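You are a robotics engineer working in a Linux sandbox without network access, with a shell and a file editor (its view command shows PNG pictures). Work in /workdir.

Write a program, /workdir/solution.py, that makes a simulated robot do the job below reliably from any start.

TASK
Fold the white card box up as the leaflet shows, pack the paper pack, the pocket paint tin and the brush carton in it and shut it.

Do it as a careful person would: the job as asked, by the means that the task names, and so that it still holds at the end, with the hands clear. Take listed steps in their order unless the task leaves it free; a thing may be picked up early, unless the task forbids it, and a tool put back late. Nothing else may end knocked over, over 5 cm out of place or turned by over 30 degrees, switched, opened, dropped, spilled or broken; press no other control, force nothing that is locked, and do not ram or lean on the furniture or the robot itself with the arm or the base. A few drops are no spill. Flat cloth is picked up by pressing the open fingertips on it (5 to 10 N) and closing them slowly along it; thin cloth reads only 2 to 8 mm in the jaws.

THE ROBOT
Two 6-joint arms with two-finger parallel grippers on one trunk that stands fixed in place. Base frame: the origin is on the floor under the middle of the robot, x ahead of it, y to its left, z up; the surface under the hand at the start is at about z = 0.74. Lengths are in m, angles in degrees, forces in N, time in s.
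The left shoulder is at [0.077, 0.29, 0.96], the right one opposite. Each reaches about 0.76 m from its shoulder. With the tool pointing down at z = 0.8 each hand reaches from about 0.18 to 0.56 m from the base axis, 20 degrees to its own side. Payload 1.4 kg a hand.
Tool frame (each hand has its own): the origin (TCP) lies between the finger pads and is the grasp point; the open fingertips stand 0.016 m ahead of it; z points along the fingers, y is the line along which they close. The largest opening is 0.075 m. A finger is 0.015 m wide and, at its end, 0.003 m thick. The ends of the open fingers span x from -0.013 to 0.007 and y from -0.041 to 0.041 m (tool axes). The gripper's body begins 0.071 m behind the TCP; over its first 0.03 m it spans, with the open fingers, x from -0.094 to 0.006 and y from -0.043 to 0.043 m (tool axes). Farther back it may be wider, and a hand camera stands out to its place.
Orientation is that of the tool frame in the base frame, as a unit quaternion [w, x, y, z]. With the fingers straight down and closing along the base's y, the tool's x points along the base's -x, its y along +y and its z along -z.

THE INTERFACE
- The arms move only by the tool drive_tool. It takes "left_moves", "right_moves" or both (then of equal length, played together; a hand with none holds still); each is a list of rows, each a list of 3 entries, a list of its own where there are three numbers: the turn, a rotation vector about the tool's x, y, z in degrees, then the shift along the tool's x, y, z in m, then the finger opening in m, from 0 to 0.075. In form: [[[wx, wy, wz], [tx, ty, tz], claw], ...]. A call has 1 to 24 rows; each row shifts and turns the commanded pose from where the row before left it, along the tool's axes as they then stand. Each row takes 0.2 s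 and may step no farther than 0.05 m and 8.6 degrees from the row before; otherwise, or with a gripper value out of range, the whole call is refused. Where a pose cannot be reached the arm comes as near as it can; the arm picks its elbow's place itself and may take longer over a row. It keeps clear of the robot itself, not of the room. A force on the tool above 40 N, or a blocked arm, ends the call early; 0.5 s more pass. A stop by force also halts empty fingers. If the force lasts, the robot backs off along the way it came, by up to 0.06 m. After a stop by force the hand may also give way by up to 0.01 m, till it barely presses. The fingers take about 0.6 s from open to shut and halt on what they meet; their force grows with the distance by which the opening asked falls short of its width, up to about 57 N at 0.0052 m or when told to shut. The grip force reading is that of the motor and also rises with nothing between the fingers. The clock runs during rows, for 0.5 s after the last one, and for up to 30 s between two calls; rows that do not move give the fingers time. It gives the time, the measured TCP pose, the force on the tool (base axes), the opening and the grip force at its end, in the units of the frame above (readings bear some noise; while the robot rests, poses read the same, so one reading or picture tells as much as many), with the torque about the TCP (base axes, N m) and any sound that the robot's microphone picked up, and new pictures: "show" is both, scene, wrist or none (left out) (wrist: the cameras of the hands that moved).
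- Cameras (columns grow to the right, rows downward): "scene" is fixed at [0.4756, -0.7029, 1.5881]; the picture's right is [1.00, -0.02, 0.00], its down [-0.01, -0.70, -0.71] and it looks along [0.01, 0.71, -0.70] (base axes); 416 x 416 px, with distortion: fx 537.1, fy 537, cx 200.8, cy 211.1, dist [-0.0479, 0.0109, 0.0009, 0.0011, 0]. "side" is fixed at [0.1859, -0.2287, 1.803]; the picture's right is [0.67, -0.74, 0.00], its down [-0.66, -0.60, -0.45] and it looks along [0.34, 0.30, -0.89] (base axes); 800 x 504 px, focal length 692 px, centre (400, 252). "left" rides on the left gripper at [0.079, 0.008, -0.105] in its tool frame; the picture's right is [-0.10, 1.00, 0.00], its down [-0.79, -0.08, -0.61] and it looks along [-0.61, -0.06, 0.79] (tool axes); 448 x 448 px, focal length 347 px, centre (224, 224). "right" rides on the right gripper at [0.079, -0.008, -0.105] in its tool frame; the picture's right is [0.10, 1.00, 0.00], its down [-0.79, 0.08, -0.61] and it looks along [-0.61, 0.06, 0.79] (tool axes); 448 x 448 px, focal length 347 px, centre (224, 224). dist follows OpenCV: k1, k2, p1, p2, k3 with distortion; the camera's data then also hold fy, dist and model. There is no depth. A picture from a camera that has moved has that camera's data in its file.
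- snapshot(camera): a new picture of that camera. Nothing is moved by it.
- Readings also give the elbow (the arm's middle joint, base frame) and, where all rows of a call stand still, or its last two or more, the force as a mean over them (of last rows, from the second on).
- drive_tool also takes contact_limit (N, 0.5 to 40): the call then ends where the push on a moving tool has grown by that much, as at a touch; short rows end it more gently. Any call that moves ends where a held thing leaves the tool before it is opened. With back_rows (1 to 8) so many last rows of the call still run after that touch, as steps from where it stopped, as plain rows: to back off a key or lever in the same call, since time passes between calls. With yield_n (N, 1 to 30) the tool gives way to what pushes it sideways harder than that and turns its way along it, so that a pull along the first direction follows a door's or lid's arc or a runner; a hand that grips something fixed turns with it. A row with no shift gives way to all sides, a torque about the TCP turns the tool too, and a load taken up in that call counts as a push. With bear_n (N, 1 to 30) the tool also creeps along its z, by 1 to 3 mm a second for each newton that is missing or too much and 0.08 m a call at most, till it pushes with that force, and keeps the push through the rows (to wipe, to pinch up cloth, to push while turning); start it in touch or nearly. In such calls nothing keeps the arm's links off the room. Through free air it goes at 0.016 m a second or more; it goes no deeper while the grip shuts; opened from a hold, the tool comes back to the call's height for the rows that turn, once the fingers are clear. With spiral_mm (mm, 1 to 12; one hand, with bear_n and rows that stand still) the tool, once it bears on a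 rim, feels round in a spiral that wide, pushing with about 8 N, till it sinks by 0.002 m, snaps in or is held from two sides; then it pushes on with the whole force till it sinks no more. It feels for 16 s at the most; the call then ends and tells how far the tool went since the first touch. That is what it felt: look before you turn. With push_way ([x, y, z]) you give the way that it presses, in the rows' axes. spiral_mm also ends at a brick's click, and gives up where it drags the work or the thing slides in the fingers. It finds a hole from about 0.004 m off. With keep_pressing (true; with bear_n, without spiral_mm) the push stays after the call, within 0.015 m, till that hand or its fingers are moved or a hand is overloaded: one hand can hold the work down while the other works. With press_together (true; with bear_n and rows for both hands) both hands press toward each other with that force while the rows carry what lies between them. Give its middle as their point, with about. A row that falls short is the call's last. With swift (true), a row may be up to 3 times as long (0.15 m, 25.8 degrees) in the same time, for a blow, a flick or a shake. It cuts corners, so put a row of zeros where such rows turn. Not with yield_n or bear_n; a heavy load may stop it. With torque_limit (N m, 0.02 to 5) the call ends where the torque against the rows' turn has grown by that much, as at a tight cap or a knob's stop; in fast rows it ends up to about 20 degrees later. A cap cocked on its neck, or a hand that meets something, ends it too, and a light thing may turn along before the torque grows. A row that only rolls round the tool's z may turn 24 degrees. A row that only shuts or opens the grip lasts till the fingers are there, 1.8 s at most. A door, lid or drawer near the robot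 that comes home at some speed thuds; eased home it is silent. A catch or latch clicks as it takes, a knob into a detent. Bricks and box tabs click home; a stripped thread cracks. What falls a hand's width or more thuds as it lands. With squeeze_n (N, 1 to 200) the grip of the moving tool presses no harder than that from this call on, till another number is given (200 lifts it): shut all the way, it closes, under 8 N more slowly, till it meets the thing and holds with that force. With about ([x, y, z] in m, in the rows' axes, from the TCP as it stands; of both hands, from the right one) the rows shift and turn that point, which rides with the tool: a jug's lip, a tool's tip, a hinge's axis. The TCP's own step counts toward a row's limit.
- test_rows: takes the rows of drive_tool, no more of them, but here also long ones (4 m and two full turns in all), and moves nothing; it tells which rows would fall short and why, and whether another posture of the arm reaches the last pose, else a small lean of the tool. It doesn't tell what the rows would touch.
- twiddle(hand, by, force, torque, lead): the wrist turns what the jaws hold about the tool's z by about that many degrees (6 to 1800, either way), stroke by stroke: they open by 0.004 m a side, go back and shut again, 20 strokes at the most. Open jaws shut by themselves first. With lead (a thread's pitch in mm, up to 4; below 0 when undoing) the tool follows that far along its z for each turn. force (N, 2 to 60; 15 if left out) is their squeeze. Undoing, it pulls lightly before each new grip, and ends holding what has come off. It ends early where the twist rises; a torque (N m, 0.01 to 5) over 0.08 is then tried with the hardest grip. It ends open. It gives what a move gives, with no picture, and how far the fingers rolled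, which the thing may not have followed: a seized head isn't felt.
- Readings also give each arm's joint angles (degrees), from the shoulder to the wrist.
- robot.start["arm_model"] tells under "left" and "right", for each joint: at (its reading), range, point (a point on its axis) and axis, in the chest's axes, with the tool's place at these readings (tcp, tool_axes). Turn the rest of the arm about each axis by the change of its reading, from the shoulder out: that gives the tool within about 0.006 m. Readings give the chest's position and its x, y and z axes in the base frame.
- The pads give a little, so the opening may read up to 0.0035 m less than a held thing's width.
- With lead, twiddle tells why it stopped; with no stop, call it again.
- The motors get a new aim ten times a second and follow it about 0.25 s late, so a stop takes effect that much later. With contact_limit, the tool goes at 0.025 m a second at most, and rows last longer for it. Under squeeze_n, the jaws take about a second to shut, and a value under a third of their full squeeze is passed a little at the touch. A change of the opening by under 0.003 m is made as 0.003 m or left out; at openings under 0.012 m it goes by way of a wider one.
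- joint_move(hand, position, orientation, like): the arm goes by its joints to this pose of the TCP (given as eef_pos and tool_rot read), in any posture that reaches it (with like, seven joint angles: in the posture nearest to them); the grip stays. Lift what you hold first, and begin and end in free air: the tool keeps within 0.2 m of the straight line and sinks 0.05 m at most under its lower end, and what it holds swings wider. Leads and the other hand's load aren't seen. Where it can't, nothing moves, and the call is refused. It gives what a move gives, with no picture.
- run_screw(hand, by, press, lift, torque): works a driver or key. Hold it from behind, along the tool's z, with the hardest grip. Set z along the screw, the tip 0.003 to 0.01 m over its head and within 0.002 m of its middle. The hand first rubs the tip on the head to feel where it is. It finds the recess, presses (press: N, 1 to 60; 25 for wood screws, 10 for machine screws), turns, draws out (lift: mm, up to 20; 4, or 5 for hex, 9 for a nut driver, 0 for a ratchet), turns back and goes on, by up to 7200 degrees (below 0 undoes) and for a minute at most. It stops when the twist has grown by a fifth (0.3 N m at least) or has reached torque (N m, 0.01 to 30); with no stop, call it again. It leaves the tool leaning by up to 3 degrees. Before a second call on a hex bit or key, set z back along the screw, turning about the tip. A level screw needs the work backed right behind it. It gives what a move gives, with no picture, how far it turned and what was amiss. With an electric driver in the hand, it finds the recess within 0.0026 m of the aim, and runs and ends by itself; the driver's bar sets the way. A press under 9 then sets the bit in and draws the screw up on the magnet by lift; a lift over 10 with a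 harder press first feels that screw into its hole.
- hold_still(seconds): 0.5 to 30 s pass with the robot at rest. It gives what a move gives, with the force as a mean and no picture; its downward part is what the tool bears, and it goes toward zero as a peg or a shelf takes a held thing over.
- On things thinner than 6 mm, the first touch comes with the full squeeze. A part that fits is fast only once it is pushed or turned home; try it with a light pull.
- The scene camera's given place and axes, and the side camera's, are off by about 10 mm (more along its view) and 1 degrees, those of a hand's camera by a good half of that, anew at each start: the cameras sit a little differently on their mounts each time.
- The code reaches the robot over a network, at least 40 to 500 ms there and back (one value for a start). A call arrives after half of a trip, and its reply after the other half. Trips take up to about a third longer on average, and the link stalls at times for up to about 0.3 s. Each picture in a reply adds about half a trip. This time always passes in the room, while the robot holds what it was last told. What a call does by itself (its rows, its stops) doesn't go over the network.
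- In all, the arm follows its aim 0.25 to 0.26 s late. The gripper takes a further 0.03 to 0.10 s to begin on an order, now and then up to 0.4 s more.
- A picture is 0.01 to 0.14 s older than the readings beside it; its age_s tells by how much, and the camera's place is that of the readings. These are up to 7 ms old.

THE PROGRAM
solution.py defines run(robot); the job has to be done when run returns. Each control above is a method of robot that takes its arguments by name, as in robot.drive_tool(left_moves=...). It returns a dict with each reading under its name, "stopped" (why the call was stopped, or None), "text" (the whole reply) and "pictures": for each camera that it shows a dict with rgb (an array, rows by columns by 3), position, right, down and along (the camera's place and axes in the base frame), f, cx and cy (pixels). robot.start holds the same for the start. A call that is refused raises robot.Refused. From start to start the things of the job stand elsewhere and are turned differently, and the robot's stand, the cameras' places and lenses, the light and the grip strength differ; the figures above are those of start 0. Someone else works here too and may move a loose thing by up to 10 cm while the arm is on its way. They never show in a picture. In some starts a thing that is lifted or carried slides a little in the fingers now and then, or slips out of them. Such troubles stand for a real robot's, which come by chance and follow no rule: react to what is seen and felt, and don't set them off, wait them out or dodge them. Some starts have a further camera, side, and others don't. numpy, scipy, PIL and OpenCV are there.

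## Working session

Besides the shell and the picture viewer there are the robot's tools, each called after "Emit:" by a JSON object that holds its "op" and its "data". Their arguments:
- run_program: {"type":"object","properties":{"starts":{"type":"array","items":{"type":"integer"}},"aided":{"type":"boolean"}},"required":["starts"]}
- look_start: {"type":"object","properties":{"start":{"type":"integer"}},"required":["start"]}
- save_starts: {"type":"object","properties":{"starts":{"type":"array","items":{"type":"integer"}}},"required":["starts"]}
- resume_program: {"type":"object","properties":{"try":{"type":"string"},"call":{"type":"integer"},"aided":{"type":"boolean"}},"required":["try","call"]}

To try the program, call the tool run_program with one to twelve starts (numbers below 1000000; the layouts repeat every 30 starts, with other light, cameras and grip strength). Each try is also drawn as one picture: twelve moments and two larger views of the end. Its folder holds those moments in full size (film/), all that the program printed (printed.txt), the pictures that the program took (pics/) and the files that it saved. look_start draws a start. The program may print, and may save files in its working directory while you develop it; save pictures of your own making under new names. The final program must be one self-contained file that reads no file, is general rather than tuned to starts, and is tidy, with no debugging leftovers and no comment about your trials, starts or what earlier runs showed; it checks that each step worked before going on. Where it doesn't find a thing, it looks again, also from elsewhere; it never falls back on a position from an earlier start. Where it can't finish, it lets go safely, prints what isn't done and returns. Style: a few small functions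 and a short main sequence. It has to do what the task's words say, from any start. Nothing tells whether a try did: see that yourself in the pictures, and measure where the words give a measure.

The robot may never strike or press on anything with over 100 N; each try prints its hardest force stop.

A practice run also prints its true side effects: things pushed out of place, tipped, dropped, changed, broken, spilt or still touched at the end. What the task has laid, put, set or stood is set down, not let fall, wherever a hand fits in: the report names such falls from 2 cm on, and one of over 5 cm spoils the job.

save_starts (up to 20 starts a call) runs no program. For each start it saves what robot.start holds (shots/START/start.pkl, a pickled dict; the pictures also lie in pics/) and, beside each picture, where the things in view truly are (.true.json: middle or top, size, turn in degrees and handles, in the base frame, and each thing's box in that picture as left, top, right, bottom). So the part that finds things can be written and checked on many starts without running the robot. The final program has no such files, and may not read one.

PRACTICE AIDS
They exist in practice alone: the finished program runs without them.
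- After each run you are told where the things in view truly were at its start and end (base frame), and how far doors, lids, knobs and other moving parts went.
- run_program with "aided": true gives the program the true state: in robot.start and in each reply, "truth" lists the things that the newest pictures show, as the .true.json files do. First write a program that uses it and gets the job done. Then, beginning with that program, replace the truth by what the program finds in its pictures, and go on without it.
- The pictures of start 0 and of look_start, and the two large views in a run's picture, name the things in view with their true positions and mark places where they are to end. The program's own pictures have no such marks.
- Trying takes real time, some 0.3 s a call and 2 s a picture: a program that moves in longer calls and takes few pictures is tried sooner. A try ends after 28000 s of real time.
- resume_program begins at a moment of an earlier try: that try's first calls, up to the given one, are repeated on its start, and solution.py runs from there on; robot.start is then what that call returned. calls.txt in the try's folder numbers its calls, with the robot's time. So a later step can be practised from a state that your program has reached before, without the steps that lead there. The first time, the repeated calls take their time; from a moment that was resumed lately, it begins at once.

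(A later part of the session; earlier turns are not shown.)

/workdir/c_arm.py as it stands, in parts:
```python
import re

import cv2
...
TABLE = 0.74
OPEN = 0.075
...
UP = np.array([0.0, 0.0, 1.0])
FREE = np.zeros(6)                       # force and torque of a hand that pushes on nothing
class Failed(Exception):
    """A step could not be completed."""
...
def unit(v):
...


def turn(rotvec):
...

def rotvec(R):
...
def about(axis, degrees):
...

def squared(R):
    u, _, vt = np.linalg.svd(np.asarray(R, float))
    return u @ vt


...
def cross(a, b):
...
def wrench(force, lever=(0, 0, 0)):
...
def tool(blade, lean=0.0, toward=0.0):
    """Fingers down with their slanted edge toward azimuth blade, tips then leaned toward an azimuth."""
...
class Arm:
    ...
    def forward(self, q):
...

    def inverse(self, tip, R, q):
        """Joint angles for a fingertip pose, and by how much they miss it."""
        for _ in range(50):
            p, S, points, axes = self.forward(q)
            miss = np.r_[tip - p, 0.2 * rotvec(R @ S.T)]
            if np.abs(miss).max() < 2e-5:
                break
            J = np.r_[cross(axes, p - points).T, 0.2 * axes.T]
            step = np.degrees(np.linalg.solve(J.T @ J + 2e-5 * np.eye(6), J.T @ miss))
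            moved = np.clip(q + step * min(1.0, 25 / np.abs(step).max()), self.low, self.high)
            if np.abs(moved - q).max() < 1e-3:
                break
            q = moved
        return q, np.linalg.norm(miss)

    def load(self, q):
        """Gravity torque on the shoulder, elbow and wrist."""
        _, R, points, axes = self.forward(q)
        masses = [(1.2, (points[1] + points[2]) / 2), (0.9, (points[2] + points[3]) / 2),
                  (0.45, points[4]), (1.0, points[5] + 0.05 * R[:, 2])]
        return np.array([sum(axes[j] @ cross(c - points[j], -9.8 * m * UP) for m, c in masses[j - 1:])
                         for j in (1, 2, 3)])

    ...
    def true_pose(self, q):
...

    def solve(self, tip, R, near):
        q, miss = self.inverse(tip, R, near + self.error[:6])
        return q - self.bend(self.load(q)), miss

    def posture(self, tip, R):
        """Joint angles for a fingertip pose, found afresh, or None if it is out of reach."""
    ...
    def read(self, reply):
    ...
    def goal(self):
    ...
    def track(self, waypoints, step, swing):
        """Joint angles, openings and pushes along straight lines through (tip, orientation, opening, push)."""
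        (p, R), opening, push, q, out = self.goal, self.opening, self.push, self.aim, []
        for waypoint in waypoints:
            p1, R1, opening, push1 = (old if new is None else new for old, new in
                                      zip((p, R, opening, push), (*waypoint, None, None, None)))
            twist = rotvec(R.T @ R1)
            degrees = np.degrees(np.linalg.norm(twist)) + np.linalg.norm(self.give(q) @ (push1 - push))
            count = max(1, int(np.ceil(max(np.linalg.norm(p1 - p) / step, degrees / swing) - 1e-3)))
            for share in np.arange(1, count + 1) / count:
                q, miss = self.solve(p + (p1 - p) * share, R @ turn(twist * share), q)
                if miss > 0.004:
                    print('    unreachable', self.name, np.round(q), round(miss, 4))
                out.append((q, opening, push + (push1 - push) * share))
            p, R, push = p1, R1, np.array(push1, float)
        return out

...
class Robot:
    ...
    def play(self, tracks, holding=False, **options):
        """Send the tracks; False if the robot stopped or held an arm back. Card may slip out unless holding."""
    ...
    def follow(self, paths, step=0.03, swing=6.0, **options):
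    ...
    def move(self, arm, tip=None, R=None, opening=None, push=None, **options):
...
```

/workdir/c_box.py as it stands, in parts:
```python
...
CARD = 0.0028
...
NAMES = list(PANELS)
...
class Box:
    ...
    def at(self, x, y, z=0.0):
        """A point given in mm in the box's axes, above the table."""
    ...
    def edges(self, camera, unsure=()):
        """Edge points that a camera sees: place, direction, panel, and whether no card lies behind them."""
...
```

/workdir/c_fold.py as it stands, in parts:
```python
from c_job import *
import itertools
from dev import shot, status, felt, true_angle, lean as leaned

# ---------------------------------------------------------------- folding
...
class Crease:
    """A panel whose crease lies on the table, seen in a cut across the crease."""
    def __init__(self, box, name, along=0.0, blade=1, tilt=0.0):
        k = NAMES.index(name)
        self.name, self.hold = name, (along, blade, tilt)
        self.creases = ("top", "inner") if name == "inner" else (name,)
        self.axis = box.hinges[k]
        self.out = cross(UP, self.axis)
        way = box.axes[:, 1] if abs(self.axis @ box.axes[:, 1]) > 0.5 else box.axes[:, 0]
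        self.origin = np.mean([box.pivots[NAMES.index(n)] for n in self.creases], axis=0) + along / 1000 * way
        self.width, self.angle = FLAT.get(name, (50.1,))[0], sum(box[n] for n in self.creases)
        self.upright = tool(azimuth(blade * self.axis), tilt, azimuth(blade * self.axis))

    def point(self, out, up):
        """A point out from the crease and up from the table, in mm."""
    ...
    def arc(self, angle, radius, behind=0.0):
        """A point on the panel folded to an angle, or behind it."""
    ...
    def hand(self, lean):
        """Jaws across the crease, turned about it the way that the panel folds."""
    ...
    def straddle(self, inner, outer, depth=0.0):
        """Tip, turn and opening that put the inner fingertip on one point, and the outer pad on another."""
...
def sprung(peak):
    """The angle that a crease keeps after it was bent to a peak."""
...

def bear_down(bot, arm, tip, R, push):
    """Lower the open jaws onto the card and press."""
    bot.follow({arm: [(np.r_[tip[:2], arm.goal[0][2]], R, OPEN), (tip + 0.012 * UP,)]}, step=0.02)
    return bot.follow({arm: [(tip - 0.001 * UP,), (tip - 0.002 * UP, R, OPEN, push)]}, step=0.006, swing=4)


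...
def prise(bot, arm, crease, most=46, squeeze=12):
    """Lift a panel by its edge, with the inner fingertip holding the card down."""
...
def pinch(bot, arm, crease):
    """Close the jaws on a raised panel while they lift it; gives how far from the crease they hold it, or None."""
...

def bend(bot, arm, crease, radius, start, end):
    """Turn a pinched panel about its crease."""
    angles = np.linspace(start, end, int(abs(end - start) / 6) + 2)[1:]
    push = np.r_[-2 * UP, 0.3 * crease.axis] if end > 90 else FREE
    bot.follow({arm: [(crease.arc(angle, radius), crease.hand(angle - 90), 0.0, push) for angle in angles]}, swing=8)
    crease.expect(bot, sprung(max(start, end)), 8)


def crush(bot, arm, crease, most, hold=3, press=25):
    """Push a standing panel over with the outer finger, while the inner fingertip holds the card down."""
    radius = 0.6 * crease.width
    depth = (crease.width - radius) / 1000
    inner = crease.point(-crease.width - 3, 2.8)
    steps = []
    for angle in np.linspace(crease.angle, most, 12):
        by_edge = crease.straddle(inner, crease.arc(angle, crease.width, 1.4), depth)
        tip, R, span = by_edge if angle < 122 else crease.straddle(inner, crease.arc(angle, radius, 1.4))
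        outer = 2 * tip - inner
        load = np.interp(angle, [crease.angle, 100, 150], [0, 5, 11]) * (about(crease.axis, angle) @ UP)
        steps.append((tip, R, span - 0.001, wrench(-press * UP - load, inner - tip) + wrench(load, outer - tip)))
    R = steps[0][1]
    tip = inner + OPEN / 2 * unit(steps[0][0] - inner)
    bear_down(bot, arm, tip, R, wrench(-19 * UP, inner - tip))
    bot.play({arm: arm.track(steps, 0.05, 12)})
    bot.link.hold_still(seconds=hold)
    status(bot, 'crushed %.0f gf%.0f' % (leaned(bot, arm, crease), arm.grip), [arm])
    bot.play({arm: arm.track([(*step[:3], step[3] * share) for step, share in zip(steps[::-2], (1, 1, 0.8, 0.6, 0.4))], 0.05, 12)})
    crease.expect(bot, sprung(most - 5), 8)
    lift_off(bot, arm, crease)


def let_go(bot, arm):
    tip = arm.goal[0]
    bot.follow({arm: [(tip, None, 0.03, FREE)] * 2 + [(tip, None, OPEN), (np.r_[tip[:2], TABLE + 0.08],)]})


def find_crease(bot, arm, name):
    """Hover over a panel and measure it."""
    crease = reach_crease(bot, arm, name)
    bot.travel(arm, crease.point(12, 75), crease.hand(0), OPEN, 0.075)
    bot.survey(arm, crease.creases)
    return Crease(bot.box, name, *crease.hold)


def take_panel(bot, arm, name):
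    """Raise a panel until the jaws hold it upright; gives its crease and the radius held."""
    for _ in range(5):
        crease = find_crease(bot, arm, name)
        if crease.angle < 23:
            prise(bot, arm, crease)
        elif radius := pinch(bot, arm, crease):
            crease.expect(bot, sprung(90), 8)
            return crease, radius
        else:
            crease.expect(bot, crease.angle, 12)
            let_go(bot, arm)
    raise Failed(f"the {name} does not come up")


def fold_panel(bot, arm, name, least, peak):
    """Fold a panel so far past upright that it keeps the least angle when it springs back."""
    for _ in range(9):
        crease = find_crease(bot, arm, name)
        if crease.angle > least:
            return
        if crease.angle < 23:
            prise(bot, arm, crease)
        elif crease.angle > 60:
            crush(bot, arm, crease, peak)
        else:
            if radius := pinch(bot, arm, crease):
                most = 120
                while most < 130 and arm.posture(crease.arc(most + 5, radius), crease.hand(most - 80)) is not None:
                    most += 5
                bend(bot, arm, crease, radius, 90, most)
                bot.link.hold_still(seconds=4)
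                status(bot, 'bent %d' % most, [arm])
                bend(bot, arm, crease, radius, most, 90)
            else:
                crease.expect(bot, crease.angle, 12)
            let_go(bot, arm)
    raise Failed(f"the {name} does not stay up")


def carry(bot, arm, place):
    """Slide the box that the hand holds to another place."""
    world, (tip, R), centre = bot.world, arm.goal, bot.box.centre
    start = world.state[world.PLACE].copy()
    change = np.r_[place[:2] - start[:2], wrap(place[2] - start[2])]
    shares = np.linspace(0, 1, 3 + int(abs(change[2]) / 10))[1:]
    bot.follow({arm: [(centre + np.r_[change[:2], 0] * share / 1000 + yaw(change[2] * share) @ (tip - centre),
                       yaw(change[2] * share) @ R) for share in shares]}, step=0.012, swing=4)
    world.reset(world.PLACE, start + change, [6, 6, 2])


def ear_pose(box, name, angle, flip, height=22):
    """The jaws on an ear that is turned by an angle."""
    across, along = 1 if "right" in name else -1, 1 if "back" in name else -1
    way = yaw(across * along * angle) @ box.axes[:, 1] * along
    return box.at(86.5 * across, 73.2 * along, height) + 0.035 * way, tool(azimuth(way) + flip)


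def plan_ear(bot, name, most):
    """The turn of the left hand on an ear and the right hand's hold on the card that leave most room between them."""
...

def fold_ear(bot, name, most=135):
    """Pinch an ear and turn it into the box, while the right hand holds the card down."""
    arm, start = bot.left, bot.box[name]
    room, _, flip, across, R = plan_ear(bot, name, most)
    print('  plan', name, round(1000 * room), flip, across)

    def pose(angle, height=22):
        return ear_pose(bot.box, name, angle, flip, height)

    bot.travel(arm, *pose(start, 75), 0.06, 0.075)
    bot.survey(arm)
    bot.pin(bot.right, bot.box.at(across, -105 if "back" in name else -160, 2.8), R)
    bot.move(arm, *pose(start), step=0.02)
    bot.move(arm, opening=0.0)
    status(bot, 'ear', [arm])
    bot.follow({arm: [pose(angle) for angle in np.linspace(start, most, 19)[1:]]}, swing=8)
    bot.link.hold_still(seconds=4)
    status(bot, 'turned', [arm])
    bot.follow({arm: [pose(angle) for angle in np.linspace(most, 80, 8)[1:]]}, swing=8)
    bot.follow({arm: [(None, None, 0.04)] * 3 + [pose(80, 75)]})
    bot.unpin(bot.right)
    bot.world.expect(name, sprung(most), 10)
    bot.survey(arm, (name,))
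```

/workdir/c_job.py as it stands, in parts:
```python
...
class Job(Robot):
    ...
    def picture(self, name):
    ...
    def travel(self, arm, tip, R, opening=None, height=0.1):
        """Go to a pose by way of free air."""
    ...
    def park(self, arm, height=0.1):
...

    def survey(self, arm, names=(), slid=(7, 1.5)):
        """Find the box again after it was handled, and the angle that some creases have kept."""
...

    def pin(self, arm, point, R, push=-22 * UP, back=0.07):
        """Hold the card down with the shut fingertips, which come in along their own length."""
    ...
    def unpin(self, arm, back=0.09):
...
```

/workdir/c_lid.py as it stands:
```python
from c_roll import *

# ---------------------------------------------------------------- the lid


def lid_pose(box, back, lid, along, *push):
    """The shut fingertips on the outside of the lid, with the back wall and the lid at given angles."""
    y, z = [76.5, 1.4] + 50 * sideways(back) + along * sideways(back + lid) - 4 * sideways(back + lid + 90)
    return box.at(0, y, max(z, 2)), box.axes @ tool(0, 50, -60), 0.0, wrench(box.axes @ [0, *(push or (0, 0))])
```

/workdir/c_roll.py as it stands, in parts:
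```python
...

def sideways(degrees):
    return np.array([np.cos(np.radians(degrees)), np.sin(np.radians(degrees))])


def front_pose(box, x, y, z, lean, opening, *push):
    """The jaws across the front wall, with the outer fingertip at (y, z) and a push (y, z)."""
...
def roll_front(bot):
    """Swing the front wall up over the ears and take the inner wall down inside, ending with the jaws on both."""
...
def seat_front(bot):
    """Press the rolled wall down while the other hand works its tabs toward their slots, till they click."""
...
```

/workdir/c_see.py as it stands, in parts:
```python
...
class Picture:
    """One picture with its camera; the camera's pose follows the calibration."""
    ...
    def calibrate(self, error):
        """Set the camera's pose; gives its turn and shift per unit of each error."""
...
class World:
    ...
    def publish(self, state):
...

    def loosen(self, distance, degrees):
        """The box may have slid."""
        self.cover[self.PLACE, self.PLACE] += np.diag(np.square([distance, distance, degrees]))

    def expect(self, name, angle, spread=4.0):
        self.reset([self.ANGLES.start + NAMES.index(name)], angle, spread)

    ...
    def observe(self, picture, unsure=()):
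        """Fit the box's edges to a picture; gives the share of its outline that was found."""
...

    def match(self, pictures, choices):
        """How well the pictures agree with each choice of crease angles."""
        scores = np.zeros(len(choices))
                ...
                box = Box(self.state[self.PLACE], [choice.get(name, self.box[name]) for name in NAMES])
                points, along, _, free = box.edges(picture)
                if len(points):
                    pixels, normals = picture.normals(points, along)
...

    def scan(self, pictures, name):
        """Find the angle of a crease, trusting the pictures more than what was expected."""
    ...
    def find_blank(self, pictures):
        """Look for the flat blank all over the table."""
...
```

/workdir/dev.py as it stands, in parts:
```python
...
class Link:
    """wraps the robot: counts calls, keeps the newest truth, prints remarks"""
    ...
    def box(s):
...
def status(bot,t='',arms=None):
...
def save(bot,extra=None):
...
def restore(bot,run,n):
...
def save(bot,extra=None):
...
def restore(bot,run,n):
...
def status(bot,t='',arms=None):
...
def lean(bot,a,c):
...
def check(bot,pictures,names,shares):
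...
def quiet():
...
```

View /workdir/v/a.png

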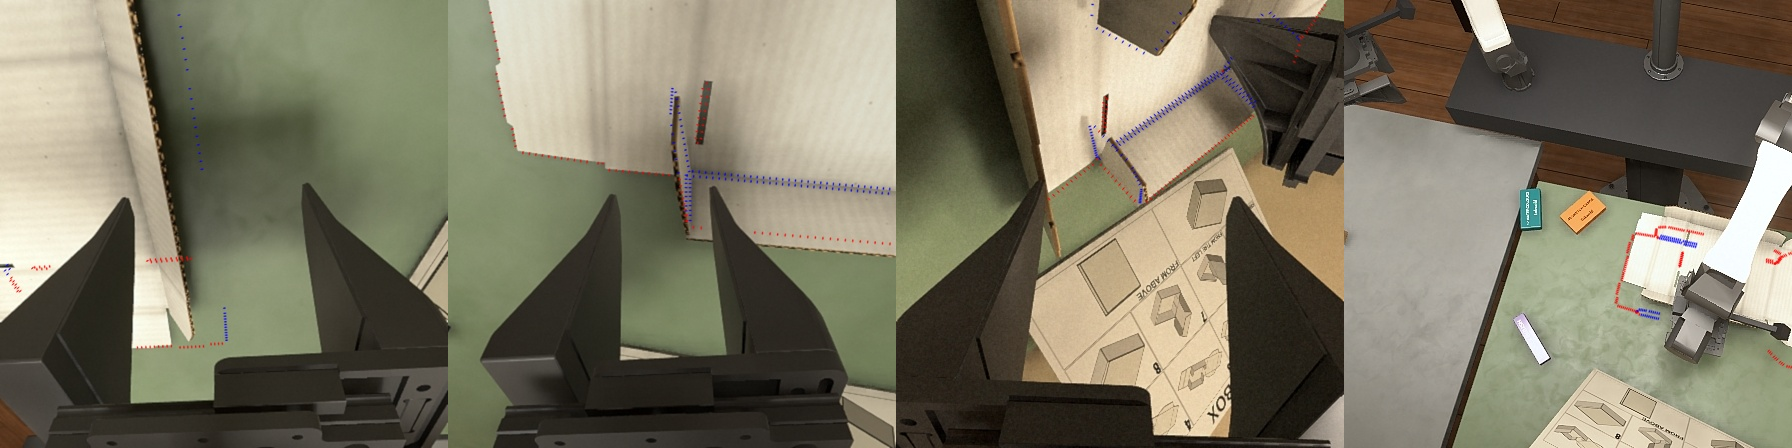

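```bash
cd /workdir; python3 - <<'EOF'
s=open('c_see.py').read()
s=s.replace('''    def loosen(self, distance, degrees):
        """The box may have slid."""
        self.cover[self.PLACE, self.PLACE] += np.diag(np.square([distance, distance, degrees]))
''','''    def loosen(self, distance, degrees):
        """The box may have slid, and its folds may have shifted."""
        spread = np.zeros(len(self.state))
        spread[self.PLACE], spread[self.ANGLES] = (distance, distance, degrees), 1.5 * (self.box.angles > 8)
        self.cover = self.cover + np.diag(spread ** 2)
''')
s=s.replace('''    def match(self, pictures, choices):
''','''    def relocate(self, pictures, unsure):
        """Fit the box's place, searching farther afield until the pictures agree with it."""
        state, cover, fits = self.state, self.cover, []
        for slid, order in itertools.product(((7, 1.5), (20, 5), (45, 10)), (1, -1)):
            self.state, self.cover = state, cover.copy()
            self.loosen(*slid)
            shares = [self.observe(picture, unsure) for picture in pictures[::order]][::order]
            fits.append((self.match(pictures, [{}], unsure)[0] + 10 * shares[0], -len(fits), self.state, self.cover, shares))
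            if min(shares) > 0.75:
                break
        _, _, state, self.cover, shares = max(fits)
        self.publish(state)
        return shares

    def match(self, pictures, choices, unsure=()):
''')
s=s.replace("points, along, _, free = box.edges(picture)\n","points, along, _, free = box.edges(picture, unsure)\n")
open('c_see.py','w').write(s)
s=open('c_arm.py').read()
s=s.replace("import re\n","import itertools\nimport re\n",1)
open('c_arm.py','w').write(s)
s=open('c_job.py').read()
i,j=s.index('    def survey'),s.index('    def pin')
s=s[:i]+'''    def survey(self, arm, names=()):
        """Find the box again after it was handled, and the angle that some creases have kept."""
        world = self.world
        pictures = [self.picture(name) for name in (arm.name, *self.fixed[:1])]
        shares = world.relocate(pictures, names)
        if names:
            for name in names[::-1]:
                world.scan(pictures, name)
            shares += [world.observe(picture) for picture in pictures]
        check(self, pictures, names, shares)

'''+s[j:]
open('c_job.py','w').write(s)

s=open('c_fold.py').read()
s=s.replace("import itertools\n","")
s=s.replace('''    inner = crease.point(-crease.width - 3, 2.8)
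''','''    inner = crease.point(crease.width * sideways(most) @ [1, 0.27] - 4, 2.8)
''')
s=s.replace('''        self.creases = ("top", "inner") if name == "inner" else (name,)
''','''        self.creases = ("front", "top", "inner") if name == "inner" else (name,)
''').replace("for n in self.creases], axis=0) + along","for n in self.creases[-2:]], axis=0) + along")
s=s.replace('''def bend(bot, arm, crease, radius, start, end):
    """Turn a pinched panel about its crease."""
    angles = np.linspace(start, end, int(abs(end - start) / 6) + 2)[1:]
    push = np.r_[-2 * UP, 0.3 * crease.axis] if end > 90 else FREE
    bot.follow({arm: [(crease.arc(angle, radius), crease.hand(angle - 90), 0.0, push) for angle in angles]}, swing=8)
    crease.expect(bot, sprung(max(start, end)), 8)
''','''def farthest(arm, crease, radius):
    """How far the hand can turn a pinched panel."""
    most = 115
    while most < 130 and arm.posture(crease.arc(most + 5, radius), crease.hand(most - 80)) is not None:
        most += 5
    return most


def bend(bot, arm, crease, radius, most):
    """Turn a pinched panel past upright and back."""
    path = [(crease.arc(angle, radius), crease.hand(angle - 90), 0.0) for angle in np.linspace(90, most, 8)]
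    bot.follow({arm: [(*pose, np.r_[-2 * UP, 0.3 * crease.axis]) for pose in path[1:]]}, swing=8)
    bot.link.hold_still(seconds=3)
    status(bot, 'bent %d' % most, [arm])
    bot.follow({arm: [(*pose, FREE) for pose in path[-2::-1]]}, swing=8)
    crease.expect(bot, sprung(most), 8)
''')
i,j=s.index('def fold_panel'),s.index('def carry')
s=s[:i]+'''def fold_panel(bot, arm, name, wanted, peak):
    """Fold a panel so far past upright that it keeps the wanted angle when it springs back."""
    crushed = 0
    for _ in range(12):
        crease = find_crease(bot, arm, name)
        if crease.angle > wanted - 2 * crushed:
            return
        if crease.angle < 23:
            prise(bot, arm, crease)
        elif crease.angle > 62:
            crush(bot, arm, crease, peak + 3 * crushed)
            crushed += 1
        else:
            if radius := pinch(bot, arm, crease):
                bend(bot, arm, crease, radius, min(peak, farthest(arm, crease, radius)))
            else:
                crease.expect(bot, crease.angle, 12)
            let_go(bot, arm)
    raise Failed(f"the {name} does not stay up")


'''+s[j:]
s=s.replace('''    for _ in range(5):
        crease = find_crease(bot, arm, name)
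        if crease.angle < 23:''','''    for _ in range(8):
        crease = find_crease(bot, arm, name)
        if crease.angle < 23:''')
s=s.replace("+ 0.035 * way","+ 0.038 * way")
i=s.index('def fold_ear')
s=s[:i]+'''def turn_ear(bot, name, most=140):
    """Pinch an ear and turn it into the box, while the right hand holds the card down."""
    arm = bot.left
    room, _, flip, across, R = plan_ear(bot, name, most)
    print('  plan', name, round(1000 * room), flip, across)

    def pose(angle, height=22):
        return ear_pose(bot.box, name, angle, flip, height)

    bot.travel(arm, *pose(bot.box[name], 75), 0.06, 0.075)
    bot.survey(arm)
    start = bot.box[name]
    bot.pin(bot.right, bot.box.at(across, -105 if "back" in name else -160, 2.8), R)
    bot.move(arm, *pose(start), step=0.02)
    bot.move(arm, opening=0.0)
    status(bot, 'ear', [arm])
    if arm.width > 0.001:
        bot.follow({arm: [pose(angle) for angle in np.linspace(start, most, 19)[1:]]}, swing=8)
        bot.link.hold_still(seconds=3)
        status(bot, 'turned', [arm])
        bot.follow({arm: [pose(angle) for angle in np.linspace(most, sprung(most), 8)[1:]]}, swing=8)
        bot.world.expect(name, sprung(most), 10)
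    bot.follow({arm: [(None, None, 0.04)] * 3 + [pose(bot.box[name], 75)]})
    bot.unpin(bot.right)
    bot.park(bot.right)
    bot.survey(arm, (name,))


def fold_ear(bot, name):
    for _ in range(3):
        turn_ear(bot, name)
        if bot.box[name] > 68:
            return
    raise Failed(f"the {name} does not stay folded")


def fold_inner(bot, place):
    """Crease the inner wall, and the front wall just so far that a finger gets under it."""
    arm = bot.left
    for lift in (38, 48, 55):
        crease, radius = take_panel(bot, arm, "inner")
        carry(bot, arm, place)
        crease, hinge = Crease(bot.box, "inner", *crease.hold), bot.box.pivots[NAMES.index("front")]
        most = farthest(arm, crease, radius)

        def pose(front, angle, press, torque):
            tip = hinge + (53.5 * about(crease.axis, front) + radius * about(crease.axis, angle)) @ crease.out / 1000
            return tip, crease.hand(angle - 90), 0.0, np.r_[-press * UP, torque * crease.axis]

        keys = [(bot.box["front"], 90, 0, 0), (lift, most, 0, 0.15), (0, most, 7, 0.3), (12, 88, 0, 0)]
        for start, end in zip(keys, keys[1:]):
            bot.follow({arm: [pose(*key) for key in np.linspace(start, end, 8)[1:]] + [()] * 10}, swing=8)
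            status(bot, 'inner', [arm])
        let_go(bot, arm)
        for name, angle in (("front", 12), ("top", 6), ("inner", 62)):
            bot.world.expect(name, angle, 5)
        crease = find_crease(bot, arm, "inner")
        if bot.box["front"] > 7 and crease.angle > 62:
            return
    raise Failed("the inner wall does not stay creased")
'''
s=s.replace("(np.r_[tip[:2], TABLE + 0.08],)]})","(np.r_[tip[:2], TABLE + 0.085],)]})")
s=s.replace("bot.travel(arm, crease.point(12, 75), crease.hand(0), OPEN, 0.075)","bot.travel(arm, crease.point(12, 80), crease.hand(0), OPEN, 0.08)")
open('c_fold.py','w').write(s)
s=open('c_roll.py').read()
f='''def sideways(degrees):
    return np.array([np.cos(np.radians(degrees)), np.sin(np.radians(degrees))])


'''
s=s.replace(f,'');open('c_roll.py','w').write(s)
s=open('c_arm.py').read();s=s.replace('def squared(R):',f+'def squared(R):');open('c_arm.py','w').write(s)
EOF
cat > solution.py <<'EOF'
import sys; sys.path.insert(0,'/workdir')
from c_lid import *
from dev import *
def run(robot):
    quiet()
    bot=Job(Link(robot));L,R=bot.arms;w=bot.world
    w.find_blank([Picture(n,robot.start['pictures'][n],bot) for n in bot.fixed]);status(bot,'found')
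    bot.park(L);bot.calibrate(R,bot.box.at(0,-120));bot.park(R);status(bot)
    bot.calibrate(L,bot.box.at(0,30));status(bot);save(bot)
    take_panel(bot,L,'left side');carry(bot,L,np.array([390,200,0.]));let_go(bot,L)
    for n in('left side','right side'): fold_panel(bot,L,n,78,145)
    save(bot)
    for n in('left back ear','right back ear','right front ear','left front ear'): fold_ear(bot,n)
    save(bot)
    fold_inner(bot,np.array([385,180,0]))
    save(bot)
    roll_front(bot);seat_front(bot);save(bot)
    fold_panel(bot,L,'left wing',87,155)
    fold_panel(bot,L,'right wing',87,155)
    save(bot)
    fold_panel(bot,L,'flap',96,165)
    save(bot)
EOF
```

```text
(no output)
```

Emit:
{"op": "run_program", "data": {"starts": [18], "aided": true}}

```text
start 18: the program crashed; ended at 179 s after 94 calls; force stops 8, the hardest at 70 N; side effects: none; picture: runs/065_start18/film.png
truly, at the start (base frame, m): white card box middle [0.425, 0.082, 0.741], turned 0.0 degrees; paper pack middle [0.293, -0.107, 0.748], turned 147.0 degrees; white card box inside top [0.425, 0.083, 0.743], turned 0.0 degrees; pocket paint tin middle [0.311, -0.221, 0.749], turned -162.0 degrees; brush carton middle [0.585, -0.137, 0.748], turned -134.0 degrees; white card box left side middle [0.313, 0.081, 0.741], turned to 0.0 degrees (shut 90.0, open 0.0); white card box left back ear middle [0.313, 0.182, 0.741], turned to 0.0 degrees (shut 90.0, open 0.0); white card box left front ear middle [0.313, -0.021, 0.741], turned to -0.0 degrees (shut 90.0, open 0.0); white card box back wall middle [0.424, 0.183, 0.741], turned to -0.0 degrees (shut 90.0, open 0.0); white card box front wall middle [0.425, -0.02, 0.741], turned to -0.0 degrees (shut 90.0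, open 0.0); white card box wall top middle [0.425, -0.049, 0.741], turned to -0.0 degrees (shut 90.0, open 0.0); white card box left lid wing middle [0.323, 0.283, 0.741], turned to 0.0 degrees (shut 90.0, open 0.0); white card box inner wall middle [0.425, -0.077, 0.741], turned to -0.0 degrees (shut 90.0, open 0.0); white card box lid middle [0.424, 0.28, 0.741], turned to 0.0 degrees (shut 90.0, open 0.0); white card box right side middle [0.536, 0.082, 0.741], turned to 0.0 degrees (shut 90.0, open 0.0); white card box right back ear middle [0.536, 0.183, 0.741], turned to 0.0 degrees (shut 90.0, open 0.0)
truly, at the end (base frame, m): white card box middle [0.572, 0.142, 0.742], turned -11.0 degrees; paper pack middle [0.293, -0.107, 0.748], turned 147.0 degrees; white card box inside top [0.572, 0.143, 0.743], turned -11.0 degrees; pocket paint tin middle [0.311, -0.221, 0.749], turned -162.0 degrees; brush carton middle [0.585, -0.137, 0.748], turned -134.0 degrees; white card box left side middle [0.479, 0.16, 0.765], turned to 72.2 degrees (shut 90.0, open 0.0); white card box left front ear middle [0.459, 0.06, 0.765], turned to -0.9 degrees (shut 90.0, open 0.0); white card box left back ear middle [0.498, 0.259, 0.765], turned to -1.1 degrees (shut 90.0, open 0.0); white card box front wall middle [0.552, 0.042, 0.742], turned to -0.0 degrees (shut 90.0, open 0.0); white card box wall top middle [0.547, 0.014, 0.742], turned to 0.1 degrees (shut 90.0, open 0.0); white card box back wall middle [0.591, 0.242, 0.741], turned to 0.0 degrees (shut 90.0, open 0.0); white card box inner wall middle [0.541, -0.013, 0.742], turned to 0.0 degrees (shut 90.0, open 0.0); white card box left lid wing middle [0.511, 0.359, 0.742], turned to 0.1 degrees (shut 90.0, open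 0.0); white card box lid middle [0.61, 0.336, 0.741], turned to 0.0 degrees (shut 90.0, open 0.0); white card box right side middle [0.681, 0.12, 0.742], turned to 0.1 degrees (shut 90.0, open 0.0); white card box right front ear middle [0.661, 0.02, 0.742], turned to 0.0 degrees (shut 90.0, open 0.0)
truly, parts that move: white card box left side turns from 90 (shut) to 0 (open) degrees: 0 at the start, 0 to 130.5 on the way, 72.2 at the end; white card box left back ear turns from 90 (shut) to 0 (open) degrees: 0 at the start, -1.3 to 0 on the way, -1.1 at the end; white card box left front ear turns from 90 (shut) to 0 (open) degrees: -0 at the start, -1.2 to -0 on the way, -0.9 at the end; white card box back wall turns from 90 (shut) to 0 (open) degrees: -0 at the start, -0.3 to 0.3 on the way, 0 at the end; white card box front wall turns from 90 (shut) to 0 (open) degrees: -0 at the start, -0 to 0.4 on the way, -0 at the end; white card box wall top turns from 90 (shut) to 0 (open) degrees: -0 at the start, -0 to 0.1 on the way, 0.1 at the end; white card box left lid wing turns from 90 (shut) to 0 (open) degrees: 0 at the start, 0 to 0.1 on the way, 0.1 at the end; white card box inner wall turns from 90 (shut) to 0 (open) degrees: -0 at the start, -0 to 0.1 on the way, 0 at the end
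Traceback (most recent call last):
  File "solution.py", line 11, in run
    for n in('left side','right side'): fold_panel(bot,L,n,78,145)
                                        ~~~~~~~~~~^^^^^^^^^^^^^^^^
  File "/workdir/c_fold.py", line 201, in fold_panel
    crease = find_crease(bot, arm, name)
  File "/workdir/c_fold.py", line 176, in find_crease
    crease = reach_crease(bot, arm, name)
  File "/workdir/c_fold.py", line 57, in reach_crease
    raise Failed(f"the {name} is out of reach")
c_arm.Failed: the left side is out of reach
```

```bash
cd /workdir; sed -n '22,$p' runs/065_start18/log.txt | cut -c1-130
```

```text
    unreachable left [ 4. 71. 61. 86. 87. 90.] 0.0292
    unreachable left [ 4. 73. 58. 86. 87. 91.] 0.0498
    unreachable left [ 4. 75. 55. 86. 87. 93.] 0.0718
    unreachable left [ 4. 72. 60. 86. 87. 93.] 0.052
  STOP 63 stopped in row 4 (left hand): the force on the tool passed its limit at 51 N (the readings are from after the stop); the
68 see L 74/73 at 444 188 -0 
    unreachable left [ 5. 68. 60. 86. 88. 93.] 0.0256
    unreachable left [ 5. 73. 53. 86. 88. 93.] 0.0555
    unreachable left [ 5. 78. 42. 86. 88. 93.] 0.0998
    unreachable left [ 5. 82. 33. 86. 88. 93.] 0.1352
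    unreachable left [ 5. 87. 21. 86. 88. 93.] 0.1745
    unreachable left [ 5. 83. 30. 86. 88. 93.] 0.1395
  STOP 71 stopped in row 8 (left hand): the force on the tool passed its limit at 48 N (the readings are from after the stop); the
72 crushed 37 gf0 l(-58,33,14)F(19,8,14)g38 L=115 | 19 -1 -1 t0
    unreachable left [ 5. 69. 59. 86. 88. 92.] 0.0223
    unreachable left [ 5. 75. 49. 86. 88. 92.] 0.0626
    unreachable left [ 5. 83. 30. 86. 88. 93.] 0.1395
    unreachable left [ 5. 82. 33. 86. 88. 93.] 0.1352
    unreachable left [ 5. 73. 53. 86. 88. 93.] 0.0555
  STOP 73 stopped in row 4 (left hand): the force on the tool passed its limit at 47 N (the readings are from after the stop); the
78 see L 70/70 at 469 174 -9 
    unreachable left [ 8. 68. 55. 86. 92. 88.] 0.0141
    unreachable left [ 8. 74. 45. 86. 92. 88.] 0.0584
    unreachable left [ 8. 86. 21. 86. 92. 88.] 0.1417
    unreachable left [ 8. 92. 21. 86. 92. 88.] 0.135
    unreachable left [ 8. 93. 21. 86. 92. 88.] 0.1513
    unreachable left [ 8. 94. 21. 86. 92. 88.] 0.158
    unreachable left [ 8. 94. 21. 86. 92. 88.] 0.1564
    unreachable left [ 8. 92. 21. 86. 92. 88.] 0.1417
  STOP 81 stopped in row 7 (left hand): the force on the tool passed its limit at 50 N (the readings are from after the stop); the
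82 crushed 33 gf1 l(-71,32,15)F(18,8,16)g46 L=94 | 18 -1 -1 t0
    unreachable left [ 8. 72. 49. 86. 92. 87.] 0.0347
    unreachable left [ 8. 86. 21. 86. 92. 88.] 0.133
    unreachable left [ 8. 92. 21. 86. 92. 88.] 0.1417
    unreachable left [ 8. 94. 21. 86. 92. 88.] 0.158
    unreachable left [ 8. 93. 21. 86. 92. 88.] 0.1344
    unreachable left [ 8. 74. 45. 86. 92. 88.] 0.0584
  STOP 83 stopped in row 4 (left hand): the force on the tool passed its limit at 61 N (the readings are from after the stop); the
88 see L 67/69 at 506 160 -12 
    unreachable left [12. 74. 44. 86. 79. 89.] 0.0229
    unreachable left [12. 86. 22. 86. 79. 89.] 0.0985
    unreachable left [12. 88. 22. 86. 79. 89.] 0.1224
    unreachable left [12. 96. 22. 86. 79. 89.] 0.1448
    unreachable left [ 12. 101.  22.  87.  79.  89.] 0.1736
    unreachable left [12. 99. 22. 86. 79. 89.] 0.1925
    unreachable left [ 12. 103.  22.  87.  79.  89.] 0.1885
    unreachable left [12. 98. 22. 86. 79. 89.] 0.1891
    unreachable left [ 12. 100.  22.  86.  79.  89.] 0.1521
  STOP 91 stopped in row 6 (left hand): the force on the tool passed its limit at 61 N (the readings are from after the stop); the
92 crushed 25 gf0 l(-61,-29,16)F(3,1,-18)g56 L=78 | 26 -4 -1 t0
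    unreachable left [12. 80. 31. 86. 79. 88.] 0.0525
    unreachable left [12. 99. 22. 86. 79. 88.] 0.0855
    unreachable left [ 12. 100.  22.  87.  79.  89.] 0.152
    unreachable left [ 12. 103.  22.  87.  79.  89.] 0.1885
    unreachable left [ 12. 101.  22.  87.  79.  89.] 0.1736
    unreachable left [12. 88. 22. 86. 79. 89.] 0.1224
    unreachable left [12. 74. 44. 86. 79. 89.] 0.0229
  STOP 93 stopped in row 4 (left hand): the force on the tool passed its limit at 54 N (the readings are from after the stop); the
```

```bash
cd /workdir; python3 - <<'EOF'
s=open('c_arm.py').read()
i,j=s.index('    def inverse'),s.index('    def load')
s=s[:i]+'''    def inverse(self, tip, R, q, lever=0.2):
        """Joint angles for a fingertip pose, and by how much they miss it; a turn counts as at this lever."""
        for _ in range(50):
            p, S, points, axes = self.forward(q)
            miss = np.r_[tip - p, lever * rotvec(R @ S.T)]
            if np.abs(miss).max() < 2e-5:
                break
            J = np.r_[cross(axes, p - points).T, lever * axes.T]
            for _ in range(3):
                step = np.degrees(np.linalg.solve(J.T @ J + 2e-5 * np.eye(6), J.T @ miss))
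                stuck = ((q <= self.low) & (step < 0)) | ((q >= self.high) & (step > 0))
                if not stuck.any():
                    break
                J = J * ~stuck
            moved = np.clip(q + step * min(1.0, 25 / (np.abs(step).max() + 1e-9)), self.low, self.high)
            if np.abs(moved - q).max() < 1e-3:
                break
            q = moved
        return q, np.linalg.norm(miss)

'''+s[j:]
s=s.replace('''    def solve(self, tip, R, near):
        q, miss = self.inverse(tip, R, near + self.error[:6])''','''    def solve(self, tip, R, near, lever=0.2):
        q, miss = self.inverse(tip, R, near + self.error[:6], lever)''')
s=s.replace('''                q, miss = self.solve(p + (p1 - p) * share, R @ turn(twist * share), q)
                if miss > 0.004:
                    print('    unreachable', self.name, np.round(q), round(miss, 4))
''','''                pose = p + (p1 - p) * share, R @ turn(twist * share)
                q, miss = self.solve(*pose, q)
                if miss > 0.001:
                    q, miss = self.solve(*pose, q, 0.02)
                    print('    at limit', self.name, np.round(q), round(miss, 4))
                    if miss > 0.008:
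                        raise Failed(f"the {self.name} hand does not reach there")
''')
open('c_arm.py','w').write(s)
s=open('c_fold.py').read()
s=s.replace("inner = crease.point(crease.width * sideways(most) @ [1, 0.27] - 4, 2.8)","inner = crease.point(-crease.width - 3, 2.8)")
s=s.replace('''    R = steps[0][1]
    tip = inner + OPEN / 2 * unit(steps[0][0] - inner)
    bear_down(bot, arm, tip, R, wrench(-19 * UP, inner - tip))
''','''    tip, R, _ = crease.straddle(inner, inner + OPEN * about(crease.axis, 6) @ crease.out)
    bear_down(bot, arm, tip, R, wrench(-19 * UP, inner - tip), 0.016 * crease.out)
''')
s=s.replace('''def bear_down(bot, arm, tip, R, push):''','''def bear_down(bot, arm, tip, R, push, aside=0.0):''')
s=s.replace('''    bot.follow({arm: [(np.r_[tip[:2], arm.goal[0][2]], R, OPEN), (tip + 0.012 * UP,)]}, step=0.02)
    return bot.follow({arm: [(tip - 0.001 * UP,), (tip - 0.002 * UP, R, OPEN, push)]}, step=0.006, swing=4)
''','''    low = tip + 0.012 * UP
    bot.follow({arm: [(np.r_[(tip + aside)[:2], arm.goal[0][2]], R, OPEN), (low + aside,)]}, step=0.02)
    bot.follow({arm: [(low - 0.004 * UP,), (tip - 0.001 * UP,), (tip - 0.002 * UP, R, OPEN, push)]}, step=0.006, swing=4)
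''')
open('c_fold.py','w').write(s)
EOF
cat > t_ik.py <<'EOF'
from c_lid import *
import pickle
class K: pass
k=K();k.start=pickle.load(open('shots/18/start.pkl','rb'))
bot=Job(k);L,R=bot.arms
p=np.array([0.35,0.23,0.76]);L.aim=L.posture(p,tool(90))
T=L.track([(p,tool(90,50,180))],0.02,6)
for q,_,_ in T:
    t,Q=L.true_pose(q);print(np.round(1000*(t-p),1),np.round(np.degrees(np.arccos(-Q[2,2]))))
EOF
python3 t_ik.py
```

```text
    at limit left [ 3. 63. 73. 88. 88. 92.] 0.0001
    at limit left [ 3. 63. 73. 88. 87. 92.] 0.002
[-0.  0. -0.] 6.0
[-0.  0. -0.] 11.0
[-0.  0. -0.] 17.0
[-0. -0. -0.] 22.0
[-0. -0. -0.] 28.0
[-0.  0. -0.] 33.0
[-0.  0. -0.] 39.0
[-0.  0. -0.] 44.0
[-0.1  0.  -0.1] 44.0
```

Emit:
{"op": "run_program", "data": {"starts": [18], "aided": true}}

```text
start 18: the program crashed; ended at 493 s after 262 calls; force stops 0; side effects: kit box inner is still touched; picture: runs/066_start18/film.png
truly, at the start (base frame, m): white card box middle [0.425, 0.082, 0.741], turned 0.0 degrees; paper pack middle [0.293, -0.107, 0.748], turned 147.0 degrees; white card box inside top [0.425, 0.083, 0.743], turned 0.0 degrees; pocket paint tin middle [0.311, -0.221, 0.749], turned -162.0 degrees; brush carton middle [0.585, -0.137, 0.748], turned -134.0 degrees; white card box left side middle [0.313, 0.081, 0.741], turned to 0.0 degrees (shut 90.0, open 0.0); white card box left back ear middle [0.313, 0.182, 0.741], turned to 0.0 degrees (shut 90.0, open 0.0); white card box left front ear middle [0.313, -0.021, 0.741], turned to -0.0 degrees (shut 90.0, open 0.0); white card box back wall middle [0.424, 0.183, 0.741], turned to -0.0 degrees (shut 90.0, open 0.0); white card box front wall middle [0.425, -0.02, 0.741], turned to -0.0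 degrees (shut 90.0, open 0.0); white card box wall top middle [0.425, -0.049, 0.741], turned to -0.0 degrees (shut 90.0, open 0.0); white card box left lid wing middle [0.323, 0.283, 0.741], turned to 0.0 degrees (shut 90.0, open 0.0); white card box inner wall middle [0.425, -0.077, 0.741], turned to -0.0 degrees (shut 90.0, open 0.0); white card box lid middle [0.424, 0.28, 0.741], turned to 0.0 degrees (shut 90.0, open 0.0); white card box right side middle [0.536, 0.082, 0.741], turned to 0.0 degrees (shut 90.0, open 0.0); white card box right back ear middle [0.536, 0.183, 0.741], turned to 0.0 degrees (shut 90.0, open 0.0)
truly, at the end (base frame, m): white card box middle [0.406, 0.194, 0.742], turned -1.0 degrees; paper pack middle [0.293, -0.107, 0.748], turned 147.0 degrees; white card box inside top [0.406, 0.196, 0.743], turned -1.0 degrees; pocket paint tin middle [0.311, -0.221, 0.749], turned -162.0 degrees; brush carton middle [0.585, -0.137, 0.748], turned -134.0 degrees; white card box inner wall middle [0.403, 0.06, 0.77], turned to 72.1 degrees (shut 90.0, open 0.0); white card box wall top middle [0.403, 0.064, 0.745], turned to 12.0 degrees (shut 90.0, open 0.0); white card box front wall middle [0.404, 0.092, 0.743], turned to 2.9 degrees (shut 90.0, open 0.0); white card box right front ear middle [0.466, 0.112, 0.77], turned to 73.8 degrees (shut 90.0, open 0.0); white card box left front ear middle [0.342, 0.116, 0.771], turned to 77.5 degrees (shut 90.0, open 0.0); white card box right side middle [0.496, 0.192, 0.766], turned to 81.8 degrees (shut 90.0, open 0.0); white card box left side middle [0.315, 0.196, 0.766], turned to 80.4 degrees (shut 90.0, open 0.0); white card box left back ear middle [0.344, 0.275, 0.771], turned to 77.5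 degrees (shut 90.0, open 0.0); white card box right back ear middle [0.471, 0.274, 0.77], turned to 73.1 degrees (shut 90.0, open 0.0); white card box back wall middle [0.408, 0.296, 0.742], turned to -0.0 degrees (shut 90.0, open 0.0); white card box lid middle [0.41, 0.392, 0.741], turned to 0.0 degrees (shut 90.0, open 0.0)
truly, parts that move: white card box left side turns from 90 (shut) to 0 (open) degrees: 0 at the start, 0 to 138.2 on the way, 80.4 at the end; white card box left back ear turns from 90 (shut) to 0 (open) degrees: 0 at the start, -7.5 to 138.8 on the way, 77.5 at the end; white card box left front ear turns from 90 (shut) to 0 (open) degrees: -0 at the start, -7.5 to 138.7 on the way, 77.5 at the end; white card box back wall turns from 90 (shut) to 0 (open) degrees: -0 at the start, -0.4 to 1.2 on the way, -0 at the end; white card box front wall turns from 90 (shut) to 0 (open) degrees: -0 at the start, -0.3 to 4.3 on the way, 2.9 at the end; white card box wall top turns from 90 (shut) to 0 (open) degrees: -0 at the start, -0.1 to 16.1 on the way, 12 at the end; white card box left lid wing turns from 90 (shut) to 0 (open) degrees: 0 at the start, 0 to 0.8 on the way, 0.8 at the end; white card box inner wall turns from 90 (shut) to 0 (open) degrees: -0 at the start, -0 to 72.1 on the way, 72.1 at the end
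Traceback (most recent call last):
  File "solution.py", line 15, in run
    fold_inner(bot,np.array([385,180,0]))
    ~~~~~~~~~~^^^^^^^^^^^^^^^^^^^^^^^^^^^
  File "/workdir/c_fold.py", line 306, in fold_inner
    bot.follow({arm: [pose(*key) for key in np.linspace(start, end, 8)[1:]] + [()] * 10}, swing=8)
    ~~~~~~~~~~^^^^^^^^^^^^^^^^^^^^^^^^^^^^^^^^^^^^^^^^^^^^^^^^^^^^^^^^^^^^^^^^^^^^^^^^^^^^^^^^^^^^
  File "/workdir/c_arm.py", line 309, in follow
    return self.play({arm: eased(arm.aim, arm.track(path, step, swing)) for arm, path in paths.items()}, **options)
                                          ~~~~~~~~~^^^^^^^^^^^^^^^^^^^
  File "/workdir/c_arm.py", line 198, in track
    p1, R1, opening, push1 = (old if new is None else new for old, new in
    ^^^^^^^^^^^^^^^^^^^^^^
ValueError: not enough values to unpack (expected 4, got 3)
```

```bash
cd /workdir; sed -n '14,$p' runs/066_start18/log.txt | cut -c1-130
```

```text
58 see L 72/73 at 411 195 1 
62 crushed 31 gf2 l(-51,29,7)F(-0,1,-24)g33 L=138 LB=-8 LF=-8 | 12 -0 0 t0
68 see L 78/80 at 412 195 1 
72 see R 1/1 at 412 195 1 
  prise 69/68 gf12 lean 26 g48/49 gf0 [5.4] guess 4
81 see R 3/5 at 404 196 1 
  prise 68/68 gf13 lean 25 g51/48 gf0 [8.2] guess 6
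90 see R 6/8 at 390 196 1 
  prise 68/68 gf10 lean 24 g60/47 gf9 [42.2] guess 16
99 see R 16/16 at 371 196 0 
  prise 66/67 gf8 lean 25 g57/43 gf9 [56.6] guess 25
108 see R 24/24 at 359 196 0 
111 pinched 16 gf8 l(85,29,34)F(0,-1,1)g4 L=80 LB=-0 LF=-0 R=85 | 10 3 -1 t0
113 bent 130 l(64,33,28)F(-4,-1,5)g3 R=127 | 11 6 -1 t0
118 see R 72/72 at 358 197 -1 
122 crushed 28 gf4 l(41,31,4)F(0,0,-24)g33 R=141 RB=-14 RF=-14 | 14 -0 -0 t0
128 see R 85/82 at 357 197 -1 
saved at 128
  plan left back ear 40 0 0
132 see at 357 198 -1 
138 ear l(-86,113,21)F(0,-1,-6)g2 L=90 R=82 RB=0 RF=0 | 15 -1 -0 t0
140 turned l(-60,43,22)F(0,1,0)g2 LB=139 | 15 -1 -0 t0
146 see LB 84/79 at 356 198 -1 
  plan right back ear 40 180 0
149 see at 357 198 -1 
155 ear l(85,111,21)F(0,0,-2)g2 L=81 LB=79 R=90 | 15 -1 -0 t0
157 turned l(55,46,23)F(1,-1,-0)g2 RB=131 | 15 -1 -0 t0
164 see RB 73/75 at 356 198 -1 
  plan right front ear 10 180 -40
167 see at 356 198 -1 
173 ear l(88,-112,22)F(0,-2,-5)g2 RB=75 | 18 3 -0 t0
175 turned l(63,-47,24)F(0,0,0)g2 RF=131 | 27 0 -3 t0
182 see RF 76/74 at 367 199 -3 
  plan left front ear 33 0 40
185 see at 367 199 -3 
191 ear l(-87,-111,22)F(0,-0,-4)g2 L=90 R=82 RF=74 | 16 -1 -1 t0
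193 turned l(-60,-42,21)F(0,-1,0)g2 LF=139 | 16 -1 -1 t0
200 see LF 76/79 at 366 199 -3 
saved at 200
204 see front -1/-0 top 0/0 inner 0/0 at 366 199 -3 
  prise 67/68 gf10 lean 28 g53/47 gf0 [-0.0, 0.8, 4.1] guess 3
213 see front 0/0 top 0/1 inner 3/4 at 379 214 -7 
  prise 68/68 gf13 lean 27 g60/48 gf1 [-0.0, 16.1, 27.8] guess 6
222 see front 1/0 top 0/2 inner 6/8 at 393 228 -12 
  prise 70/68 gf12 lean 28 g55/48 gf3 [-0.0, 13.1, 33.8] guess 18
231 see front 1/0 top -1/2 inner 14/12 at 406 243 -15 
  prise 66/68 gf12 lean 28 g56/44 gf1 [-0.0, 13.5, 41.1] guess 17
240 see front 0/0 top -0/2 inner 17/15 at 417 256 -17 
  prise 67/67 gf7 lean 28 g52/43 gf5 [-0.1, 11.1, 46.3] guess 26
249 see front -0/0 top -1/3 inner 23/19 at 430 271 -20 
  prise 64/67 gf9 lean 27 g51/40 gf1 [-0.0, 11.0, 53.7] guess 26
258 see front -0/0 top -1/3 inner 26/23 at 444 285 -21 
261 pinched 18 gf55 l(2,-128,37)F(0,0,3)g2 L=80 LF=78 front=4 top=14 inner=70 | 22 -0 -1 t0
```

```bash
cd /workdir; sed -i 's/(\*waypoint, None, None, None)/(*waypoint, None, None, None, None)/' c_arm.py
cat > solution.py <<'EOF'
import sys; sys.path.insert(0,'/workdir')
from c_lid import *
from dev import *
def prise2(bot, arm, crease, most=46, squeeze=12):
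    def st(t):
        tip,R=arm.pose;y=R[:,1]*np.sign(R[:,1]@crease.out)
        i=tip-y*arm.width/2;o=tip+y*arm.width/2
        f=lambda p:'%.0f,%.1f'%(1000*(p-crease.origin)@crease.out,1000*(p[2]-TABLE))
        status(bot,'%s in %s out %s ln%.0f gf%.0f'%(t,f(i),f(o),lean(bot,arm,crease),arm.grip),[arm])
    start = crease.angle if crease.angle > 4 else 0
    edge = crease.arc(start, crease.width, 1.4)
    depth = edge[2] - TABLE
    inner = edge + (CARD - depth) * UP - (OPEN - 0.007) * crease.out
    tip, R, _ = crease.straddle(inner, edge + 0.007 * crease.out, depth)
    low = tip + 0.012 * UP
    bot.follow({arm: [(np.r_[tip[:2], arm.goal[0][2]], R, OPEN), (low,)]}, step=0.02)
    bot.follow({arm: [(low - 0.004 * UP,), (tip - 0.001 * UP,)]}, step=0.006, swing=4);st('touch')
    bot.follow({arm: [(tip - 0.002 * UP, R, OPEN, wrench(-19 * UP, 0.5 * (inner - tip)))]}, step=0.006, swing=4);st('press')
    tip, R, span = crease.straddle(inner, edge, depth)
    bot.follow({arm: [(tip - 0.002 * UP, R, span - 0.015)] * 3}, squeeze_n=squeeze);st('shut')
    crease.expect(bot, crease.angle + 10, 8)
    inner = edge + (CARD - depth) * UP - arm.width * crease.out
    steps = []
    for share in np.linspace(1, 6, 6) / 6:
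        angle = start + most * share
        edge = crease.arc(angle, crease.width, 1.4)
        tip, R, span = crease.straddle(inner, edge, depth)
        raising = about(crease.axis, angle) @ UP * 4 * min((angle - start) / 15, 1)
        steps.append((tip - 0.002 * UP, R, span - 0.015,
                      wrench(-27 * UP - 4.5 * share * crease.out, inner - tip) + wrench(raising, edge - tip)))
    for k in (0,2,4): bot.play({arm: arm.track(steps[k:k+2], 0.05, 16)});st('turn')
    tip = arm.goal[0]
    bot.follow({arm:[(None, None, OPEN, arm.push / 2)]},squeeze_n=200);st('half')
    bot.follow({arm:[(None, None, OPEN, FREE)]});st('free')
    bot.follow({arm:[(tip + 0.01 * UP,), (tip + 0.015 * UP,)]});st('up')
    bot.follow({arm:[(crease.point(12, 75), crease.hand(0))]})
def run(robot):
    quiet()
    bot=Job(Link(robot));L,R=bot.arms;w=bot.world
    restore(bot,'066_start18',200);bot.link.angles()
    for k in range(2):
        c=find_crease(bot,L,'inner');print(c.hold);prise2(bot,L,c)
    find_crease(bot,L,'inner')
EOF
```

```text
(no output)
```

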